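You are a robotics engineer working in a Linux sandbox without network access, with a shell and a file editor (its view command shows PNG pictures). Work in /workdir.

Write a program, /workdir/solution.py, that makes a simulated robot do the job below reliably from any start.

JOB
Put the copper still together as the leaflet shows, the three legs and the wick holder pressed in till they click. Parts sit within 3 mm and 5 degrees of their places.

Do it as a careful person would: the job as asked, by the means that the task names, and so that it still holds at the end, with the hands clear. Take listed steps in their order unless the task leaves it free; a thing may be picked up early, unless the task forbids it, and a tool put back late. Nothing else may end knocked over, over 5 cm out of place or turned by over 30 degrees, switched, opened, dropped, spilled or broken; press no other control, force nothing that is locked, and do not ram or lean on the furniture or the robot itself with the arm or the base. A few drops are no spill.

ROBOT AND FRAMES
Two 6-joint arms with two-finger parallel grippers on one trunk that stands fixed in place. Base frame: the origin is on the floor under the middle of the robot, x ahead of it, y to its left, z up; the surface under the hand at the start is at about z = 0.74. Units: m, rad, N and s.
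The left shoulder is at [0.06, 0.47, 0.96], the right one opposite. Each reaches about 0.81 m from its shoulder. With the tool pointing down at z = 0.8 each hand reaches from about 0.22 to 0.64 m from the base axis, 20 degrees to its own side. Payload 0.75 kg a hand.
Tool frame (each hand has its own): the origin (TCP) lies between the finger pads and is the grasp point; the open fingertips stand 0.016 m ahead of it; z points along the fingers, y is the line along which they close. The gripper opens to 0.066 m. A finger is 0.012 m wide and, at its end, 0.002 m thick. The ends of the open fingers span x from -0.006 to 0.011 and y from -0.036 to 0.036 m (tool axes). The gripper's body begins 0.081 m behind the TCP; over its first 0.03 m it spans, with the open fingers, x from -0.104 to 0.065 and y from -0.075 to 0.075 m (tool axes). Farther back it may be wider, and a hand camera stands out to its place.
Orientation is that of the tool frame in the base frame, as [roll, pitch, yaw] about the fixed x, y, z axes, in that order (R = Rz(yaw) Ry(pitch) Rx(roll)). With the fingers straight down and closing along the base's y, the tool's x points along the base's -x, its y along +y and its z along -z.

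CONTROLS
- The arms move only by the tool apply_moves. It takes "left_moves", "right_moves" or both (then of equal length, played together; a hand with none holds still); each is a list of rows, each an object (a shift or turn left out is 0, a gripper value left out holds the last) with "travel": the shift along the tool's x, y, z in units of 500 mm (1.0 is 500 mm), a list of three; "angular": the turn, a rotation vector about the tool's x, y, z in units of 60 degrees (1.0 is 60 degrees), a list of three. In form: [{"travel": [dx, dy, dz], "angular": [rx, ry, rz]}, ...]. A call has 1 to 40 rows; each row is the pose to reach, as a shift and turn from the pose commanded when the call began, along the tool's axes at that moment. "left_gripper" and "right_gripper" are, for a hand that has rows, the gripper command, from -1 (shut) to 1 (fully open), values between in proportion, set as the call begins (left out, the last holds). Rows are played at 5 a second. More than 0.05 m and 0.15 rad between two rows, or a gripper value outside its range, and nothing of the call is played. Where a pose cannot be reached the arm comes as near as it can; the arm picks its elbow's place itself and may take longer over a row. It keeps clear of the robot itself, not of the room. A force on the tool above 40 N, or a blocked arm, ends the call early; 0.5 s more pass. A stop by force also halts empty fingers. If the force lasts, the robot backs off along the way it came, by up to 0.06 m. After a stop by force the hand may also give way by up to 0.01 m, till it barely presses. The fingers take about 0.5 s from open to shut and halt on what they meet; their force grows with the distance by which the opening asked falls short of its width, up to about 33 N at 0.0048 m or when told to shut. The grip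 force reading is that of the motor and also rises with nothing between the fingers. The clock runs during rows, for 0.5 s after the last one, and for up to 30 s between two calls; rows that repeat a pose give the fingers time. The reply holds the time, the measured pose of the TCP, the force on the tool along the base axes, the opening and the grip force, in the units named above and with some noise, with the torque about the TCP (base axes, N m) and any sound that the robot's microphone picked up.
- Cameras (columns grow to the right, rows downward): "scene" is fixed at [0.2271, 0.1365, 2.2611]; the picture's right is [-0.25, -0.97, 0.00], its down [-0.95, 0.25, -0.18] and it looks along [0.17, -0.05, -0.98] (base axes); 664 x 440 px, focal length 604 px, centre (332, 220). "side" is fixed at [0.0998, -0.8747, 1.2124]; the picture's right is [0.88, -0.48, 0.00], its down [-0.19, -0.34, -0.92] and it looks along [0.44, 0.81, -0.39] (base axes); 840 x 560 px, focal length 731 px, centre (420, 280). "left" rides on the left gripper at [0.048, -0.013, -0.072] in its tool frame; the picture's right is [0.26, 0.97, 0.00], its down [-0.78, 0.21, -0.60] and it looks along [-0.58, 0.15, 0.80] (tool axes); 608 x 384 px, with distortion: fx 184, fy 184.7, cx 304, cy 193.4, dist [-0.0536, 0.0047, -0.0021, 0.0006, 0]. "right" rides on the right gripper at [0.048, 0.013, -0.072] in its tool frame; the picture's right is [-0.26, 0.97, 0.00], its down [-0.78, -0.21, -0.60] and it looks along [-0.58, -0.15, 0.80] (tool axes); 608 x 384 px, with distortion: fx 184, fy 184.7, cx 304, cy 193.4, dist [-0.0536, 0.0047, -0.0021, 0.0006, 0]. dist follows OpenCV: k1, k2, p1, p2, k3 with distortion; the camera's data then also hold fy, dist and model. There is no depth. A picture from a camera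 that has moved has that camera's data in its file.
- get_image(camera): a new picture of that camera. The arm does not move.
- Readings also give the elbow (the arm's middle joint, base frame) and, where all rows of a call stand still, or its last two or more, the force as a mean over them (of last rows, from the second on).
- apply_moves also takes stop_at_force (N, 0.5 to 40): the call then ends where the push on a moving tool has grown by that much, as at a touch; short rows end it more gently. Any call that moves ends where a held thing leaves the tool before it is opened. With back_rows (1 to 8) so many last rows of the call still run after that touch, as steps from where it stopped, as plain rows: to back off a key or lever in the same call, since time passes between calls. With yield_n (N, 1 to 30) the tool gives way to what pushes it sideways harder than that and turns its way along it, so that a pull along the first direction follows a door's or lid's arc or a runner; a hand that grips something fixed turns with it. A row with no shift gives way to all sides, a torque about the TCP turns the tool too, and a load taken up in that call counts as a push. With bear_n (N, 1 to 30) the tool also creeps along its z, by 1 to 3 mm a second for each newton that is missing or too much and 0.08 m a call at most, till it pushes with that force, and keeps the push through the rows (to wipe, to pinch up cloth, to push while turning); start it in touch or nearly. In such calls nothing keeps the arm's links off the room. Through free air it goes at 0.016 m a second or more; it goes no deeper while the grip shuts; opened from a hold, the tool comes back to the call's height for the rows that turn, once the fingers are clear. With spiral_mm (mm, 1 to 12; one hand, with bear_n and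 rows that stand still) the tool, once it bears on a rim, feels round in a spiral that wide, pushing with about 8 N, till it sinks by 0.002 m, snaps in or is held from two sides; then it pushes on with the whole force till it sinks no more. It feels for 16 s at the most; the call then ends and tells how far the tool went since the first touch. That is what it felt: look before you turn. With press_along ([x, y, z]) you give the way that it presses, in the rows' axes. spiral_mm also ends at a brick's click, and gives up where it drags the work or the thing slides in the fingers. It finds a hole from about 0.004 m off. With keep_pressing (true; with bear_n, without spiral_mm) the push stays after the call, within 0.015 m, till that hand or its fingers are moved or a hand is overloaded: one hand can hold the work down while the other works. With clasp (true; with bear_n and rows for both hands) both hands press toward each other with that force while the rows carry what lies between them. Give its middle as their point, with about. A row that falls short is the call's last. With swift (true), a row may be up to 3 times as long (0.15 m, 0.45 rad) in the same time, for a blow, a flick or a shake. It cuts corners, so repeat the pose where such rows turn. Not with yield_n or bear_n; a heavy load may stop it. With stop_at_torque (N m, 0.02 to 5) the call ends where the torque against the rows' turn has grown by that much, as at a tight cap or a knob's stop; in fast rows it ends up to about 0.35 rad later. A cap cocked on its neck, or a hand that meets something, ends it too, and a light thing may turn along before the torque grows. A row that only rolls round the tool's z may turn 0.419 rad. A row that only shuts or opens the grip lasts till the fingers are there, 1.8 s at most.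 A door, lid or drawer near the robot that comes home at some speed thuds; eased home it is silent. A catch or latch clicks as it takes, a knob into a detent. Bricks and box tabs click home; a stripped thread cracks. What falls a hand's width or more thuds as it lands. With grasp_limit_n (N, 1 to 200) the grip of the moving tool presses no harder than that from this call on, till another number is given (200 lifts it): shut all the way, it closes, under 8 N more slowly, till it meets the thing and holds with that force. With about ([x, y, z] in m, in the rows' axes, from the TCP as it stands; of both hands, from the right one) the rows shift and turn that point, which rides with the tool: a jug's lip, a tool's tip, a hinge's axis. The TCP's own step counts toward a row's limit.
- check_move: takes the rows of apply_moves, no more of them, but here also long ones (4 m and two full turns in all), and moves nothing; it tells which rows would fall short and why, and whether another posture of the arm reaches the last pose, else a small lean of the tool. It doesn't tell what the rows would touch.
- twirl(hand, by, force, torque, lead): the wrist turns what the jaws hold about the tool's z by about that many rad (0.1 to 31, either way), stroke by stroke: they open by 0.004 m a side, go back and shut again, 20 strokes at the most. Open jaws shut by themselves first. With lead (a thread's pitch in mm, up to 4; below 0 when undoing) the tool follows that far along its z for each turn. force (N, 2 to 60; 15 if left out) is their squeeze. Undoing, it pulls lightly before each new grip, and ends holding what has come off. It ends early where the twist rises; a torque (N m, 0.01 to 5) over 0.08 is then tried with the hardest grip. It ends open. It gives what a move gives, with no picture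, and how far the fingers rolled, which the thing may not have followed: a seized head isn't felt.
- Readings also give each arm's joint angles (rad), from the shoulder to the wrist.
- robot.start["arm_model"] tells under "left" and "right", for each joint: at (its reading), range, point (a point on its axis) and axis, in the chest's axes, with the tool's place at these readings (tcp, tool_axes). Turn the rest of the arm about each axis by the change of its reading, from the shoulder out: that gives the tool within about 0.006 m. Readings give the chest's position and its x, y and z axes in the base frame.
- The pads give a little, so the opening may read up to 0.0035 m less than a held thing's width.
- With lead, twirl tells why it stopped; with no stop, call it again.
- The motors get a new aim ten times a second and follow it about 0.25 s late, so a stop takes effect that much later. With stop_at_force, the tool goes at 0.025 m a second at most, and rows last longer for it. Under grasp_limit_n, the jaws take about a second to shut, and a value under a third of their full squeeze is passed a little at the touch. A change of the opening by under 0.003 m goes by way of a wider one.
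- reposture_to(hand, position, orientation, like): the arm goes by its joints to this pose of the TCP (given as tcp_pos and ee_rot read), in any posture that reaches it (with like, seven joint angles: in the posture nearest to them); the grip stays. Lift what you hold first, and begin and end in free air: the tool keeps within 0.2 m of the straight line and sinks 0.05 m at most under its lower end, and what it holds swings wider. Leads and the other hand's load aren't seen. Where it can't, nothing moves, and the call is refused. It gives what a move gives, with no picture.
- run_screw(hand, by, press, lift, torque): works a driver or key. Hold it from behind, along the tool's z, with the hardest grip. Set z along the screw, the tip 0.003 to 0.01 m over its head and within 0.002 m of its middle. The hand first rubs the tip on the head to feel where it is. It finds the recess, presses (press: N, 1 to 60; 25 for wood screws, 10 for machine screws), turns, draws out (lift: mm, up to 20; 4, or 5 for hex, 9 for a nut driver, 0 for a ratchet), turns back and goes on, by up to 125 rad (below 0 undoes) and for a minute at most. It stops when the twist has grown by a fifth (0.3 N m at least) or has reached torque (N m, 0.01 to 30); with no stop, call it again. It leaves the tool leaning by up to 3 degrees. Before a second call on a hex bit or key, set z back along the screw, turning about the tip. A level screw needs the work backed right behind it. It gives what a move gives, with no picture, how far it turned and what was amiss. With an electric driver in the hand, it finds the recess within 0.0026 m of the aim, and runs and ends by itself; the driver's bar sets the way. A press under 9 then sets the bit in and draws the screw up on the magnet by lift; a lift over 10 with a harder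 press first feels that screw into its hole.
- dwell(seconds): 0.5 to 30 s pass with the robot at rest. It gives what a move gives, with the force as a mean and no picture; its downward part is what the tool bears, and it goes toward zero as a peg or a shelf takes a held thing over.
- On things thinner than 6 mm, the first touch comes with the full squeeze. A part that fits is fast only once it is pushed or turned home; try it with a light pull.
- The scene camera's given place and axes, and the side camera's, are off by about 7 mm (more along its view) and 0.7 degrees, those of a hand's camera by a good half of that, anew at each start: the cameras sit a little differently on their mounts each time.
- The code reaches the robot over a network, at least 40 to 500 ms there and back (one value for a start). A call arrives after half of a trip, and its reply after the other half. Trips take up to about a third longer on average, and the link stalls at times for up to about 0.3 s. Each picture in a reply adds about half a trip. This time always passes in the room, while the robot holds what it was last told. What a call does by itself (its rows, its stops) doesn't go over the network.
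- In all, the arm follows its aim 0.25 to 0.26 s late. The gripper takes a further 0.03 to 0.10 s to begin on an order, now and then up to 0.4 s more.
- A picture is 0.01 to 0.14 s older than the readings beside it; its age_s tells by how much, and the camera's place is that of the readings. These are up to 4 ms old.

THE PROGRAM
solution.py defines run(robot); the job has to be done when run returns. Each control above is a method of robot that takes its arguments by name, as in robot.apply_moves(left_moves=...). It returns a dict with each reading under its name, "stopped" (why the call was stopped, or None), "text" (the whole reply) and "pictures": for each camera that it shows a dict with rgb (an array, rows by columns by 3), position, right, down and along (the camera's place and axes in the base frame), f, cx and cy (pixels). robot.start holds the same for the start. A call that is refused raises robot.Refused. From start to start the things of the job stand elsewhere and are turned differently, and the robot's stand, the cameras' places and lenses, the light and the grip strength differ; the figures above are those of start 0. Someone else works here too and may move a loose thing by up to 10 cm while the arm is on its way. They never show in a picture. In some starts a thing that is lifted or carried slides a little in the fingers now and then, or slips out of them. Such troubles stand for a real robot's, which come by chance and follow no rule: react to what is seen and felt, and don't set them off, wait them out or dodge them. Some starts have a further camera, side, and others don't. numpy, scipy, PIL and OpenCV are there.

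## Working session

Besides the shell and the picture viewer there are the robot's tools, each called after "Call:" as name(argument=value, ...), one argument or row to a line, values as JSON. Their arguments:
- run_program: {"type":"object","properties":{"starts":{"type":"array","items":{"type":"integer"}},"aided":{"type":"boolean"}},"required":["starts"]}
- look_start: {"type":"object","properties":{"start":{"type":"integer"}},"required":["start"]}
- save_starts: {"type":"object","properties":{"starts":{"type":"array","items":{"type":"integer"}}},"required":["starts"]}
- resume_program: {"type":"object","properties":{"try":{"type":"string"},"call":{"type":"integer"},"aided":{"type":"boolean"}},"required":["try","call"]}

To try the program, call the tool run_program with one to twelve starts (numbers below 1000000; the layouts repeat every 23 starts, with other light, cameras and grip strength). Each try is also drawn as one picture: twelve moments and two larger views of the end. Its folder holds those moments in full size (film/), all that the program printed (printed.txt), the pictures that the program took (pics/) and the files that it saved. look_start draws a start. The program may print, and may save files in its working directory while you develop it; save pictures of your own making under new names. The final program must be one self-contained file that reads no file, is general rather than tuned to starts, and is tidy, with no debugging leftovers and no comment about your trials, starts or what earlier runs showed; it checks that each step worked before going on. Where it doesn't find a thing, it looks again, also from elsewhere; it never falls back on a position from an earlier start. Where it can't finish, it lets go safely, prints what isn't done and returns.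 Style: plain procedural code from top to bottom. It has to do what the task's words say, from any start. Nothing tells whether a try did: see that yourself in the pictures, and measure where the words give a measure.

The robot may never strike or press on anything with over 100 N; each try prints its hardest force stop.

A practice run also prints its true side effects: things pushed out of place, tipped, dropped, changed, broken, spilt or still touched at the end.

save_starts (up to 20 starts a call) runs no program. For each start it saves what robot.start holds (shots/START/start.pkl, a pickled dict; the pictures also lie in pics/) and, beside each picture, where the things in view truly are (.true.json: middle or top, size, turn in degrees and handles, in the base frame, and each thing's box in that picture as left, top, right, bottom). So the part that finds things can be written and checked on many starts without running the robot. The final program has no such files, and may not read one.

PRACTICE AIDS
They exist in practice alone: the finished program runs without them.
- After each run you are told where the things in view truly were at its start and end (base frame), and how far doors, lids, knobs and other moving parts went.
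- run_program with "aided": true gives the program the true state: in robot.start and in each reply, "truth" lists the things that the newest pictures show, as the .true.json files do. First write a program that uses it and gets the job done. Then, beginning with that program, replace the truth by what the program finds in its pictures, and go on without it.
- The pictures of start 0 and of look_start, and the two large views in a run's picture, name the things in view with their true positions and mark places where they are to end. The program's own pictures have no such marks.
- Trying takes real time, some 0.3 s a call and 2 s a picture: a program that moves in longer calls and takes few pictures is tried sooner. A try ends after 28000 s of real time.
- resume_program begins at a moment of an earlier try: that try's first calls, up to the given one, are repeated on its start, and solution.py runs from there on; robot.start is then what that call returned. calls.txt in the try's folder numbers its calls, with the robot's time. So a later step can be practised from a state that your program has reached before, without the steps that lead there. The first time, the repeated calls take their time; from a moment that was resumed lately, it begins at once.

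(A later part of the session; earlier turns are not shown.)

```bash
cd /workdir; cat src/c_model.py src/d_fit.py
```

```text
# ---------------------------------------------------------------- the arm's geometry

HANDS = ('left', 'right')
SHOULDER = {'left': frame((0.06, 0.47, 0.96)), 'right': frame((0.06, -0.47, 0.96))}
UPPER_ARM, FOREARM, WRIST_TO_TCP = np.array([0.0595, 0, 0.3]), 0.3, 0.1998
LOWEST, HIGHEST = np.array([-2.9, -1.6, 0.42, -2.9, 0.13, -2.9]), np.array([2.9, 1.205, 2.9, 2.9, 2.12, 2.9])


def links(q):
    """Frames of the upper arm, forearm and tool, seen from the shoulder."""
    upper = about(2, q[..., 0]) @ about(1, q[..., 1])
    fore = upper @ frame(UPPER_ARM) @ about(1, q[..., 2])
    wrist = fore @ frame(Z * FOREARM) @ about(2, q[..., 3]) @ about(1, q[..., 4]) @ about(2, q[..., 5])
    return upper, fore, wrist @ frame(Z * WRIST_TO_TCP)


def joints_for(T):
    """Joint angles for tool poses seen from the shoulder, elbow up; not a number where out of reach."""
    wrist = T[..., :3, 3] - WRIST_TO_TCP * T[..., :3, 2]
    out, up, upper = np.hypot(wrist[..., 0], wrist[..., 1]), wrist[..., 2], np.linalg.norm(UPPER_ARM)
    crook = np.arctan2(UPPER_ARM[0], UPPER_ARM[2])
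    cosine = (out ** 2 + up ** 2 - upper ** 2 - FOREARM ** 2) / (2 * upper * FOREARM)
    bend = np.arccos(np.where(np.abs(cosine) < 1, cosine, np.nan))
    lift = np.arctan2(out, up) - np.arctan2(FOREARM * np.sin(bend), upper + FOREARM * np.cos(bend))
    M = about(1, -lift - bend) @ about(2, -heading(wrist)) @ T
    return np.stack([heading(wrist), lift - crook, bend + crook, np.arctan2(M[..., 1, 2], M[..., 0, 2]),
                     np.arccos(np.clip(M[..., 2, 2], -1, 1)), np.arctan2(M[..., 2, 1], -M[..., 2, 0])], -1)


def joint_twists(q):
    """The twist that each joint gives the tool, as columns, in the shoulder's frame."""
    upper, fore, tool = links(q)
    wrist = apply(fore, Z * FOREARM)
    axes = np.array([Z, upper[:3, 1], upper[:3, 1], fore[:3, 2], (fore @ about(2, q[3]))[:3, 1], tool[:3, 2]])
    return np.c_[cross(np.array([0 * Z, 0 * Z, fore[:3, 3], wrist, wrist, wrist]), axes), axes].T


# ---------------------------------------------------------------- what is believed
# Every thing, camera and arm has a pose in its parent's frame and six entries in one shared covariance.
# An arm is a chain: root, joints (with their offsets), flange, and the hand itself, whose pose is a passing error.

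POSE, PARENT, SLOT = {}, {}, {}
COV = np.zeros((6 * 38, 6 * 38))
JOINTS, OPENING = {}, {}


def enter(name, T, shifts, turns, parent=None):
    """Takes a thing into the model afresh, this uncertain (mm, degrees) along and about its own axes."""
    k = SLOT.setdefault(name, slice(6 * len(SLOT), 6 * len(SLOT) + 6))
    POSE[name], PARENT[name] = T, parent
    COV[k, :] = COV[:, k] = 0
    doubt(name, shifts, turns)


def doubt(name, shifts, turns, pivot=None):
    """Makes a pose less certain, along and about the axes of some pivot in its frame or else of its middle."""
    spreads = adjoint(frame(MIDDLE.get(name, 0)) if pivot is None else pivot) * np.r_[np.ones(3) * shifts * MM, np.ones(3) * turns * DEG]
    spreads[5] *= name not in ROUND
    COV[SLOT[name], SLOT[name]] += spreads @ spreads.T


def forget(name):
    POSE.pop(name, None)
    PARENT.pop(name, None)


def loosen(hand, way):
    """A hand's passing error fades, and a new one comes, as its joints go that far (rad)."""
    keep, k = np.exp(-way / 0.5), SLOT[hand]
    POSE[hand] = screw(keep * twist_of(POSE[hand]))
    COV[k, :] *= keep
    COV[:, k] *= keep
    doubt(hand, 0.4 * np.sqrt(1.02 - keep ** 2), 0.09 * np.sqrt(1.05 - keep ** 2))


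def world(name, joints=None):
    if name is None:
        return EYE
    T = POSE[name]
    if T.ndim == 1:
        T = links((joints or JOINTS)[name.split()[0]] + T)[2]
    return world(PARENT[name], joints) @ T


def centre(name):
    return apply(world(name), MIDDLE[name])


def basis(name, joints=None):
    """How the errors of the model move a thing: a twist in the world for each of them."""
    if name is None:
        return np.zeros((6, len(COV)))
    B = basis(PARENT[name], joints)
    if POSE[name].ndim == 1:
        B[:, SLOT[name]] = adjoint(world(PARENT[name])) @ joint_twists((joints or JOINTS)[name.split()[0]] + POSE[name])
    else:
        B[:, SLOT[name]] = adjoint(world(name, joints))
    return B


def correct(x):
    for name, T in POSE.items():
        POSE[name] = T + x[SLOT[name]] if T.ndim == 1 else T @ screw(x[SLOT[name]])


def hand_over(name, parent):
    """Lets a thing ride with another parent from now on."""
    T, F = world(name), np.eye(len(COV))
    F[SLOT[name]] = adjoint(inv(T)) @ (basis(name) - basis(parent))
    COV[:] = F @ COV @ F.T
    POSE[name], PARENT[name] = inv(world(parent)) @ T, parent


def rides_with(name, parent):
    return name is not None and (name == parent or rides_with(PARENT[name], parent))


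def held(hand):
    return next((name for name in PARTS if PARENT.get(name) == hand), None)


def tool_at(hand, q):
    return POSE[hand + ' root'] @ links(q + POSE[hand + ' joints'])[2] @ POSE[hand + ' flange'] @ POSE[hand]


def reach(hand, T):
    """The joint readings that truly put the tool at these poses."""
    return joints_for(inv(POSE[hand + ' root']) @ T @ inv(POSE[hand + ' flange'] @ POSE[hand])) - POSE[hand + ' joints']


def allowed(q, beyond=0.0):
    """Whether postures keep within the joints' ranges, or that little beyond, with the wrist ahead of the shoulder."""
    ahead = UPPER_ARM[0] * np.cos(q[..., 1]) + UPPER_ARM[2] * np.sin(q[..., 1]) + FOREARM * np.sin(q[..., 1] + q[..., 2])
    return np.all((q > LOWEST - beyond) & (q < HIGHEST + beyond), -1) & (ahead > 0.07)


def other(hand):
    return HANDS[hand == 'left']


def things():
    return [name for name in POSE if name in SOLIDS]


def arm_bodies(hand, joints, opening):
    tool, (upper, fore, _) = world(hand, joints), POSE[hand + ' root'] @ np.array(links(joints[hand]))
    return {hand + ' finger': (FINGERS[1], tool @ frame(Y * opening / 2)), hand + ' thumb': (FINGERS[-1], tool @ frame(-Y * opening / 2)),
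            hand + ' gripper': (GRIPPER, tool), hand + ' forearm': (LIMB, fore),
            hand + ' upper arm': (LIMB, upper @ frame(R=swing(Z, unit(UPPER_ARM))))}


def scenery(view):
    """All known bodies as they stood when a picture was taken."""
    bodies = {name: (SOLIDS[name], world(name, view['joints'])) for name in things()}
    for hand in HANDS:
        bodies.update(arm_bodies(hand, view['joints'], view['opening'][hand]))
    return bodies


# ---------------------------------------------------------------- pictures

def camera_pose(picture):
    u, _, vt = np.linalg.svd(np.array([picture['right'], picture['down'], picture['along']], float).T)
    return frame(picture['position'], u @ vt)


def colour_bins(rgb):
    """The cell of each colour in a grid of two hues and brightness."""
    r, g, b = np.moveaxis(np.log(np.float32(rgb) + 12), -1, 0)
    cells = np.arcsinh(2.4 * (r - g)) / 0.12 + 8.5, np.arcsinh(2.1 * (g - b)) / 0.15 + 5.5, g / 0.3 - 7.8
    return np.ravel_multi_index([c.astype(np.int16) for c in cells], COLOUR_GRID, mode='clip').astype(np.int16)


def colour_shares(bins, blur, weights=None):
    counts = np.bincount(bins.ravel(), weights, np.prod(COLOUR_GRID)).reshape(COLOUR_GRID)
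    return gaussian_filter(counts / (counts.sum() + 1e-9), blur).ravel()


COLOUR_GRID, FAINT = (28, 22, 12), 20
SHADES = np.array([colour_shares(colour_bins([list(bytes.fromhex(c)) for c in SWATCHES[stuff].split()]), 1) for stuff in SWATCHES])


def make_view(camera, picture):
    return dict(eye=camera + ' eye', joints=dict(JOINTS), opening=dict(OPENING), rgb=np.asarray(picture['rgb'], np.uint8),
                f=np.array([picture['f'], picture.get('fy', picture['f'])]), c=np.array([picture['cx'], picture['cy']]) - 0.5,
                dist=np.array(picture.get('dist', np.zeros(5)), float), size=np.array(np.shape(picture['rgb'])[1::-1]))


def posed(view):
    """The view with its tones, and its camera where the model now has it."""
    if 'tones' not in view:
        mix = np.array([[1 / 3, 1 / 3, 1 / 3], [1.3, -1.3, 0], [0, 0.8, -0.8]])
        view['tones'] = cv2.GaussianBlur(cv2.transform(view['rgb'].astype(np.float32), mix), (0, 0), 0.6)
    return dict(view, T=world(view['eye'], view['joints']))


def project(view, P):
    P = apply(inv(view['T']), P)
    depth = np.maximum(P[..., 2], 1e-3)
    x, y = P[..., 0] / depth, P[..., 1] / depth
    k1, k2, p1, p2, k3 = view['dist']
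    r = np.minimum(x * x + y * y, 9)
    grow = 1 + r * (k1 + r * (k2 + r * k3))
    return np.stack([x * grow + 2 * p1 * x * y + p2 * (r + 2 * x * x),
                     y * grow + p1 * (r + 2 * y * y) + 2 * p2 * x * y], -1) * view['f'] + view['c']


def inside(view, uv, margin=3):
    return np.all((uv > margin) & (uv < view['size'] - 1 - margin), axis=-1)


def sample(image, uv):
    uv, how = uv.astype(np.float32), cv2.INTER_LINEAR if image.ndim == 3 else cv2.INTER_NEAREST
    return cv2.remap(image, uv[..., 0], uv[..., 1], how, borderMode=cv2.BORDER_REPLICATE)


def edges_of(body, eye, spacing):
    """A body's creases and outlines as seen from an eye: points, and the way across the edge at each."""
    solids, T = body
    points, tangents = [np.zeros((0, 3))], [np.zeros((0, 3))]
    for solid in solids:
        if solid['drawn']:
            S = T @ solid['place']
            p, t, _ = outline(solid, apply(inv(S), eye), spacing * max(np.linalg.norm(apply(T, solid['middle']) - eye), 0.06))
            points.append(apply(S, p))
            tangents.append(t @ S[:3, :3].T)
    P = np.vstack(points)
    side = cross(unit(P - eye), np.vstack(tangents))
    keep = np.linalg.norm(side, axis=1) > 0.25
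    return P[keep], unit(side[keep])


def unhidden(bodies, eye, P, side, owner, pixel):
    """Which edge points an eye really sees, with pixels that wide (rad)."""
    ray, far = unit(P - eye), np.linalg.norm(P - eye, axis=1)
    rays = unit(np.vstack([ray - 0.8 * pixel * side, ray + 0.8 * pixel * side]))
    depth, _, which = (a.reshape(2, -1) for a in cast(bodies, eye, rays))
    slack = 0.3 * MM + far * pixel
    return (depth.max(0) > far - slack) & np.any(which == owner, 0) & ~np.any((which != owner) & (depth < far - 3 * slack), 0)


def edges_in(view, bodies, names, spacing):
    """The edges of the named bodies that a view should show: points, pixels, normals in the picture and owners."""
    eye, pixel, order = view['T'][:3, 3], 1 / view['f'][0], list(bodies)
    found = [edges_of(bodies[name], eye, spacing * pixel) for name in names]
    owner = np.repeat([order.index(name) for name in names], [len(P) for P, _ in found])
    P, side = (np.vstack(a) for a in zip(*found))
    uv = project(view, P)
    keep = np.flatnonzero(inside(view, uv) & (unit(P - eye) @ view['T'][:3, 2] > 0.3))
    keep = keep[unhidden(bodies.values(), eye, P[keep], side[keep], owner[keep], pixel)]
    P, uv = P[keep], uv[keep]
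    along = unit(project(view, P + 1e-4 * cross(side[keep], unit(P - eye))) - uv)
    return P, uv, along[:, ::-1] * [-1, 1], np.array(order)[owner[keep]]


def edge_peaks(view, uv, normal, width):
    """Across each edge sample, the places and strengths of the picture's edges."""
    step = 0.5 if width < 7 else 1.0
    offsets = np.arange(-width - 2 * step, width + 2.1 * step, step)
    normal = normal[:, None]
    line = uv[:, None] + offsets[:, None] * normal
    before, on, after = (sample(view['tones'], line + k * normal[..., ::-1] * [-1, 1]) for k in (-1.2, 0, 1.2))
    mean = (before + on + after) / 3
    across = np.sum((mean[:, 2:] - mean[:, :-2]) ** 2, -1) / (2 * step) ** 2
    skew = np.sum((after - before)[:, 1:-1] ** 2, -1) / 2.4 ** 2
    g = np.sqrt(across)
    a, b, c = g[:, :-2], g[:, 1:-1], g[:, 2:]
    strength = np.where((b > a) & (b >= c), (across / (across + 6 * skew + FAINT))[:, 1:-1], 0)
    place = offsets[2:-2] + step * np.clip((c - a) / (2 * (2 * b - a - c) + 1e-6), -0.5, 0.5)
    best = np.argsort(-strength, 1)[:, :5]
    return np.take_along_axis(place, best, 1), np.take_along_axis(strength, best, 1)


def in_sight(view, bodies, name):
    """Whether a body may be in a view, and large enough there to be of use."""
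    if name not in SOLIDS:
        return view['eye'].split()[0] == name.split()[0]
    to = apply(bodies[name][1], MIDDLE[name]) - view['T'][:3, 3]
    far = np.linalg.norm(to)
    half = np.arctan(np.linalg.norm(view['size'] / view['f']) / 2) + 0.1
    return SIZE[name] / far * view['f'][0] > 5 and angle(to, view['T'][:3, 2]) < half + np.arcsin(min(1, SIZE[name] / far))


def fit(views, names, widths=(6, 3), x=None):
    """Finds the errors of the model that lay the named bodies' edges on the edges in the pictures. Changes nothing."""
    x = np.zeros(len(COV)) if x is None else x
    kept, result = dict(POSE), dict(x=0 * x, score=-np.inf, count={}, match={}, pairs=[])
    for width in widths:
        correct(x)
        pairs, rows, twists, peaks = [], [], [], []
        for view in map(posed, views):
            bodies = scenery(view)
            seen = [name for name in names if in_sight(view, bodies, name)]
            if not seen:
                continue
            P, uv, normal, owner = edges_in(view, bodies, seen, 2.5 if width < 7 else 4)
            if len(P) == 0:
                continue
            slope = np.stack([np.sum((project(view, P + 1e-5 * e) - uv) * normal, 1) for e in np.eye(3)], 1) * 1e5
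            place, strength = edge_peaks(view, uv, normal, width)
            eye = basis(view['eye'], view['joints'])
            for name in np.unique(owner):
                k = owner == name
                pairs.append((str(name), view['eye'], int(k.sum())))
                rows.append(np.c_[slope[k], cross(P[k], slope[k])])
                twists.append(basis(name if name in SOLIDS else name.split()[0], view['joints']) - eye)
                peaks.append((place[k], strength[k]))
        POSE.update(kept)
        if not pairs:
            return result
        counts = np.array([count for _, _, count in pairs])
        first, pair = np.cumsum(counts) - counts, np.repeat(np.arange(len(pairs)), counts)
        G, B = np.vstack(rows), np.vstack(twists)
        place, strength = (np.vstack(a) for a in zip(*peaks))
        S, before = B @ COV @ B.T, B @ x
        place = place + np.sum(G * before.reshape(-1, 6)[pair], 1)[:, None]
        # Neighbouring samples err together, so each body counts as only so many of them.
        worth = (1 / (4 + counts / 30))[pair]
        y = before
        for sigma in np.geomspace(width / 2.2, max(0.55, width / 6), 8):
            like = strength * np.exp(-0.5 * ((place - np.sum(G * y.reshape(-1, 6)[pair], 1)[:, None]) / sigma) ** 2)
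            share = like / (like.sum(1, keepdims=True) + 0.15) * (worth / sigma ** 2)[:, None]
            H = block_diag(*np.add.reduceat(G[:, :, None] * (G * share.sum(1)[:, None])[:, None], first))
            g = np.add.reduceat(G * np.sum(share * place, 1)[:, None], first).ravel()
            pull = np.linalg.solve(np.eye(len(S)) + H @ S, g)
            y = y + 1.3 * (S @ pull - y)
        x = COV @ B.T @ pull
    hit = np.max(strength * np.exp(-0.5 * ((place - np.sum(G * (S @ pull).reshape(-1, 6)[pair], 1)[:, None]) / 0.8) ** 2), 1)
    owner = np.array([name for name, _, _ in pairs])[pair]
    return dict(x=x, B=B, S=S, H=H, g=g, pairs=pairs, hits=np.add.reduceat(hit, first) / counts,
                count={str(name): int(np.sum(owner == name)) for name in np.unique(owner)},
                match={str(name): float(hit[owner == name].mean()) for name in np.unique(owner)},
                score=float(np.sum(worth * np.log((hit + 0.15) / 0.35)) - pull @ S @ pull / 2))


def best_fit(views, names, tries, widths):
    """The best of several fits, begun at errors drawn from the model's own uncertainty."""
    values, vectors = np.linalg.eigh(COV)
    draws = np.random.default_rng(0).normal(size=(tries, len(COV))) * np.sqrt(np.maximum(values, 0)) @ vectors.T
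    draws[0] = 0
    return max((fit(views, names, widths, x) for x in draws), key=lambda result: result['score'])


def accept(result, least=0.25):
    """Takes a fit into the model, leaving out the bodies whose edges were not found."""
    if result['pairs']:
        use = np.repeat([hit > least and count > 7 for hit, (_, _, count) in zip(result['hits'], result['pairs'])], 6)
        H, gain = result['H'] * use, COV @ result['B'].T
        solve = np.linalg.inv(np.eye(len(H)) + H @ result['S'])
        correct(gain @ solve @ (result['g'] * use))
        COV[:] -= gain @ solve @ H @ gain.T
        COV[:] = (COV + COV.T) / 2
    return result
```

```bash
cd /workdir; cat src/d_fit.py src/e_find.py | tail -n +1 | sed -n '197,460p'
```

```text
# ---------------------------------------------------------------- searching pictures for a thing
# A picture is unrolled round the plumb line through its camera. A thing then looks the same all along a row,
# so one template for each row and attitude scores every place on the table.

BENCH = np.stack(np.meshgrid(np.arange(0.22, 0.86, 0.0035), np.arange(-0.68, 0.68, 0.0035)), -1).reshape(-1, 2)
DIRECTIONS, EDGE_POINTS, COLOUR_POINTS = 8, 48, 16
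TEMPLATES = {}


def tinted(view):
    """Like posed, and with how each colour speaks for each material rather than for the bench."""
    shown = posed(view)
    if 'bins' not in view:
        bins, eye = colour_bins(cv2.GaussianBlur(view['rgb'], (0, 0), 0.6)), shown['T'][:3, 3]
        P = np.insert(BENCH[::13], 2, TABLE, 1)
        uv, rays = project(shown, P), unit(P - eye)
        ahead = rays @ shown['T'][:3, 2]
        free = np.isinf(cast([body for name, body in scenery(view).items() if name not in SOLIDS or name == 'leaflet'], eye, rays)[0])
        area = (free & inside(shown, uv) & (ahead > 0.35)) * np.abs(rays[:, 2] / np.maximum(ahead, 0.35)) ** 3
        odds = np.zeros((NOTHING + 1, SHADES.shape[1]), np.float32)
        odds[:len(SHADES)] = np.clip(np.log((SHADES + 3e-5) / (colour_shares(sample(bins, uv[None]), 0.8, area) + 1e-4)) / 3, -0.7, 1)
        # Print is told by its many dark marks, so each colour has a second cell for where the picture is that busy.
        light = np.log(view['tones'][..., 0] + 12)
        busy = cv2.blur(np.float32(cv2.morphologyEx(light, cv2.MORPH_BLACKHAT, np.ones((7, 7))) > 0.15), (17, 17)) > 0.12
        view['bins'], view['odds'] = bins + np.int16(busy * odds.shape[1]), np.tile(odds, 2)
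        view['odds'][PAPER] = np.r_[odds[PAPER] / 2 - 0.7, odds[PAPER] / 2 + 0.7]
    return posed(view)


def unroll(view):
    """A view's evidence for edges of each direction and for each material, by angle from the plumb line and bearing.
    Arms, leaflet and known parts are left out."""
    view = tinted(view)
    eye, step = view['T'][:3, 3], 1 / view['f'][0]
    widest = min(1.2, np.arctan((np.linalg.norm(BENCH - eye[:2], axis=1).max() + 0.1) / (eye[2] - TABLE)))
    rows, columns = 4 * int(widest / step / 4), 4 * int(np.pi / 2 * 0.75 * np.sin(widest) / step)
    down, bearing = np.arange(-2, rows + 4, 4)[:, None, None] * step, np.arange(-2.5, columns + 4, 4) * 2 * np.pi / columns
    rays = np.sin(down) * level(bearing) - np.cos(down) * Z
    bodies = [body for name, body in scenery(view).items() if name not in FLOORS]
    hidden = np.isfinite(cast(bodies, eye, rays.reshape(-1, 3))[0]).reshape(rays.shape[:2]) | (rays @ view['T'][:3, 2] < 0.35)
    grid = cv2.resize(np.dstack([project(view, eye + rays), hidden]).astype(np.float32), None, fx=4, fy=4)[4:-4, 4:-4]
    shown = inside(view, grid[..., :2]) & (grid[..., 2] == 0)
    tones = sample(view['tones'], grid)
    a = cv2.Sobel(tones, -1, 0, 1, scale=1 / 8)
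    b = cv2.Sobel(tones, -1, 1, 0) * np.float32(step * columns / 16 / np.pi / np.sin((np.arange(rows) + 0.5) * step))[:, None, None]
    aa, ab, bb = (np.einsum('ijk,ijk->ij', u, v) for u, v in ((a, a), (a, b), (b, b)))
    edges = []
    for turn in np.arange(DIRECTIONS) * np.pi / DIRECTIONS:
        c, s = np.float32([np.cos(turn), np.sin(turn)])
        across = c * c * aa + 2 * c * s * ab + s * s * bb
        edges.append(cv2.dilate(across / (across + 6 * (aa + bb - across) + 25), np.ones((3, 3))))
    clutter = 0.3 + 0.6 * cv2.blur(sum(edges) / DIRECTIONS, (15, 15))
    bins, maps = sample(view['bins'], grid), np.zeros((2, DIRECTIONS + NOTHING + 1, rows + 1, columns), np.int8)
    for k in range(DIRECTIONS + len(SHADES)):
        layer = 60 * (np.log((edges[k] + 0.12) / clutter) if k < DIRECTIONS else view['odds'][k - DIRECTIONS][bins]) * shown
        maps[0, k, :-1], maps[1, k, :-1] = np.tile(layer[:, ::2], 2), np.tile(layer[:, 1::2], 2)
    return dict(eye=eye, step=step, columns=columns, shown=shown, maps=np.lib.stride_tricks.sliding_window_view(maps, columns // 2, 3))


def template(name, tilt, yaw, down, far):
    """Edge points and coloured points about a thing's middle, as seen from that angle off the plumb line along +x."""
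    key = (name, round(tilt, 2), round(yaw, 2), round(down, 2), round(far, 2))
    if key not in TEMPLATES:
        body = SOLIDS[name], about(2, yaw) @ about(0, tilt) @ frame(-MIDDLE[name])
        eye = far * (np.cos(down) * Z - np.sin(down) * X)
        P, side = edges_of(body, eye, SIZE[name] / 14 / far)
        keep = np.flatnonzero(unhidden([body], eye, P, side, 0, 1.2 * MM / far))
        length = len(keep) * SIZE[name] / 14
        keep = keep[np.linspace(0, len(keep) - 1, EDGE_POINTS).astype(int)]
        k = np.arange(120) + 0.5
        spots = SIZE[name] * np.sqrt(k / 120)[:, None] * level(k * 2.4) @ swing(Z, unit(eye)).T
        depth, stuff, _ = cast([body], eye, unit(spots - eye))
        hit = np.flatnonzero(np.isfinite(depth))
        hit = hit[np.linspace(0, 0.9 * (len(hit) - 1), COLOUR_POINTS).astype(int)]
        TEMPLATES[key] = np.vstack([P[keep], eye + unit(spots - eye)[hit] * depth[hit, None]]), side[keep], stuff[hit], length
    return TEMPLATES[key]


def add_scores(scores, name, sheet, tilt, places):
    """Adds one view's evidence for a thing with its middle at each place, for each of its turns about the upright."""
    step, columns, turns, to = sheet['step'], sheet['columns'], len(scores), places - sheet['eye']
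    row = np.round(np.arctan2(np.hypot(to[:, 0], to[:, 1]), -to[:, 2]) / (2 * step)).astype(int)
    column = np.round(heading(to) / (4 * np.pi) * columns).astype(int) % (columns // 2)
    last = len(sheet['shown'])
    seen = np.flatnonzero((2 * row < last) & sheet['shown'][np.minimum(2 * row, last - 1), 2 * column])
    if len(seen) == 0:
        return
    rows, index = np.unique(row[seen], return_inverse=True)
    down = rows * 2 * step
    far = -np.mean(to[seen, 2]) / np.cos(down)
    sights, sight = np.unique(np.c_[np.round(down / 0.17) * 0.17, 2 ** np.round(np.log2(far))], axis=0, return_inverse=True)
    middles = (far[:, None] * (np.sin(down)[:, None] * X - np.cos(down)[:, None] * Z))[:, None]
    ahead = np.round(heading(to[seen]) / (2 * np.pi) * turns).astype(int)
    for turn in range(turns):
        yaw = 2 * np.pi * turn / turns
        near = round(yaw / np.pi * 6) * np.pi / 6
        P, side, stuff, length = (np.array(a)[sight] for a in zip(*[template(name, tilt, near, *s) for s in sights]))
        R = rot(Z * (yaw - near))
        P, side = unit(P @ R.T + middles), side @ R.T
        round_way = level(heading(P[:, :EDGE_POINTS]) + np.pi / 2)
        across = np.arctan2(np.sum(side * round_way, 2), np.sum(side * cross(P[:, :EDGE_POINTS], round_way), 2))
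        layer = np.c_[np.round(across / np.pi * DIRECTIONS).astype(int) % DIRECTIONS, DIRECTIONS + stuff]
        shift = np.round(heading(P) / (2 * np.pi) * columns).astype(int) % columns
        found = sheet['maps'][shift % 2, layer, np.minimum(np.arccos(-P[..., 2]) / step, last).astype(int), shift // 2]
        total = found[:, :EDGE_POINTS].sum(1, np.int16) + found[:, EDGE_POINTS:].sum(1, np.int16) * (EDGE_POINTS // COLOUR_POINTS)
        count = length / far / step / 2.5
        scores[(turn + ahead) % turns, seen] += total[index, column[seen]] * (count / (4 + count / 30) / 60 / EDGE_POINTS)[index]


def ground(xy):
    """The height of the table, or of the tray or base that lies there."""
    height = np.full(np.shape(xy)[:-1], TABLE)
    for name in FLOORS:
        if name in POSE:
            corner, T = SOLIDS[name][0]['P'].max(0), world(name)
            height[np.all(np.abs((xy - T[:2, 3]) @ T[:2, :2]) < corner[:2], -1)] = TABLE + corner[2]
    return height


def rest_height(name, tilt):
    """How high a thing's middle is when it rests on a flat face with that tilt."""
    return -np.min((SKIN[name] - MIDDLE[name]) @ about(0, tilt)[2, :3])


def other_rests(name):
    """The tilts at which a part can lie: on those sides of its section's hull that are under its centre."""
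    if name not in ROUND:
        return {'bracket': [np.pi - 0.28], 'pipe': [np.pi / 2, -np.pi / 2]}.get(name, [])
    section = np.vstack([solid['P'] for solid in SOLIDS[name]])
    section = np.vstack([section, section * [-1, 1]])
    section = section[ConvexHull(section).vertices]
    sides = np.roll(section, -1, 0) - section
    along = np.sum(([0, SKIN[name][:, 2].mean()] - section) * unit(sides), 1)
    under = (along > 0) & (along < np.linalg.norm(sides, axis=1)) & (np.linalg.norm(sides, axis=1) > 6 * MM)
    return [tilt for tilt in heading(sides[under]) % (2 * np.pi) if 0.5 < tilt < 3.2]


def proposals(name, sheets, tilt, spots, count):
    """The likeliest poses of a thing with that tilt, among some spots on the bench."""
    floor = np.full(len(spots), TABLE) if name not in PARTS else ground(spots)
    places = np.c_[spots, floor + (rest_height(name, tilt) if name in PARTS else MIDDLE[name][2])]
    swept = SIZE[name] * (np.sin(tilt) if name in ROUND else 1)
    turns = max(1, int(2 * np.pi * swept / (0.008 if name in PARTS else 0.011)))
    scores = np.zeros((turns, len(places)), np.float32)
    for sheet in sheets:
        add_scores(scores, name, sheet, tilt, places)
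    if name == 'leaflet':
        scores[:turns // 2] = -np.inf  # it faces the robot
    best, found = scores.max(0), []
    for _ in range(count):
        k = best.argmax()
        yaw = 2 * np.pi * scores[:, k].argmax() / turns
        found.append((float(best[k]), frame(places[k]) @ about(2, yaw) @ about(0, tilt) @ frame(-MIDDLE[name])))
        best[np.linalg.norm(spots - spots[k], axis=1) < 0.02] = -np.inf
    return found


def colour_evidence(views, name):
    """How far the colours in the views speak for a thing at its pose in the model."""
    total = 0.0
    for view in map(tinted, views):
        bodies, eye = scenery(view), view['T'][:3, 3]
        if in_sight(view, bodies, name):
            P = apply(bodies[name][1], SKIN[name][::max(1, len(SKIN[name]) // 80)] * 0.9 + MIDDLE[name] * 0.1)
            uv, rays = project(view, P), unit(P - eye)
            depth, stuff, _ = cast([bodies.pop(name)], eye, rays)
            beyond, behind, _ = cast(bodies.values(), eye, rays)
            seen = (depth < beyond) & inside(view, uv) & (rays @ view['T'][:3, 2] > 0.3)
            odds = view['odds'][:, sample(view['bins'], uv[None])[0]]
            gain = np.choose(stuff, odds) - np.maximum(np.choose(behind, odds), 0)
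            count = 3 * seen.mean() * SIZE[name] / np.linalg.norm(P[0] - eye) * view['f'][0]
            total += gain[seen].sum() / max(1, seen.sum()) * count / (4 + count / 30)
    return total


def try_pose(name, T, views):
    """Fits a thing to the views from a guess. Gives the evidence for it, the share of its edges found and its pose."""
    enter(name, T, *((4, 8) if name in PARTS else ((5, 5, 0.2), (0.05, 0.05, 2))))
    result = fit(views, [name], (7, 4, 3))
    POSE[name] = T = T @ screw(result['x'][SLOT[name]])
    evidence = result['score'] + colour_evidence(views, name)
    taken = any(np.linalg.norm(centre(part) - centre(name)) < 0.012 for part in things() if part in ROUND and part != name)
    forget(name)
    return evidence - 1000 * (taken and name in ROUND), result['match'].get(name, 0), T


def vacant(name, spots):
    """The spots where a thing could be without cutting into a known one."""
    if name.endswith('tray'):
        spots = spots[spots[:, 1] * (1 if name.startswith('left') else -1) > 0]
    for known in things() if name != 'leaflet' else ():
        P = apply(inv(world(known)), np.c_[spots, ground(spots) + 0.012])
        if name not in PARTS:
            if known not in PARTS:
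                low, high = SKIN[known].min(0), SKIN[known].max(0)
                spots = spots[np.maximum(low - P, P - high)[:, :2].max(1) > (0.04 if name == 'base' else 0.09)]
        elif known in ROUND:
            girth = 0.02 if known in LEGS else 0.6 * (SIZE[known] + min(SIZE[name], 0.03))
            spots = spots[np.linalg.norm(P - MIDDLE[known], axis=1) > girth]
        elif known == 'leaflet':
            spots = spots[(np.abs(P[:, 0]) > 0.22) | (P[:, 1] < 0)]
        elif known == 'base':
            spots = spots[distance(square(80, 48, 7.9, (0, 174), BRASS), P) > 0.012]
    return spots


def search(name, views, sheets, spots, thorough=False):
    """Looks for a thing among some spots, upright and in every way it can lean or lie. Gives trials of try_pose."""
    forget(name)
    spots, guesses = vacant(name, spots), []
    if len(spots):
        found = proposals(name, sheets, 0, spots, 4 if name in PARTS else 7)
        near = np.any([np.linalg.norm(spots - apply(T, MIDDLE[name])[:2], axis=1) < 0.02 for _, T in found], 0)
        tilts = [0.28] * (name in ROUND) + other_rests(name)
        for tilt in tilts:
            found += proposals(name, sheets, tilt, spots if thorough else spots[near], 3)
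        found.sort(key=lambda proposal: -proposal[0])
        if thorough and name in ROUND:
            near = np.linalg.norm(spots - apply(found[0][1], MIDDLE[name])[:2], axis=1) < 0.02
            for tilt in np.arange(0.6, np.pi, 0.3):
                if np.abs(tilt - np.array(tilts)).min() > 0.15:
                    found += proposals(name, sheets, tilt, spots[near], 1)
            found.sort(key=lambda proposal: -proposal[0])
        for score, T in found:
            rivals = sum(np.linalg.norm(apply(T, MIDDLE[name]) - apply(G, MIDDLE[name])) < 0.025 for G in guesses)
            likely = score > (0.3 if thorough else 0.55) * found[0][0] or len(guesses) < 2
            if likely and len(guesses) < (14 if thorough else 7) and (rivals < (5 if thorough else 2) or T[2, 2] > 0.999):
                guesses.append(T)
    return [try_pose(name, T, views) for T in guesses]


def ranked(trials):
    return sorted([*trials, (-np.inf, 0, None)], key=lambda trial: -trial[0])


def recognise(name, views, sheets, spots, guesses=(), thorough=False, enough=20):
    """Takes a thing into the model if the views show it, trying some guesses first. Gives the trials, best first."""
    trials = ranked(try_pose(name, T, views) for T in guesses)
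    if trials[0][0] < 25 or trials[0][1] < 0.45:
        trials = ranked(trials + search(name, views, sheets, spots, thorough))
    if thorough:
        turns = [EYE] + [turn_about(Z * SKIN[name][:, 2].mean(), np.pi * Y)] * (name in ROUND)
        trials = ranked(try_pose(name, T @ turn, views) for _, match, T in trials[:3] if match for turn in turns)
    evidence, match, T = trials[0]
    trace('recognise', name, round(max(evidence, -99)), round(match, 2))
    if evidence > enough and match > 0.33:
        enter(name, T, *((2, 3) if name in PARTS else ((3, 3, 0.2), (0.05, 0.05, 1))))
        accept(fit(views, [name], (3,)))
    return trials
```

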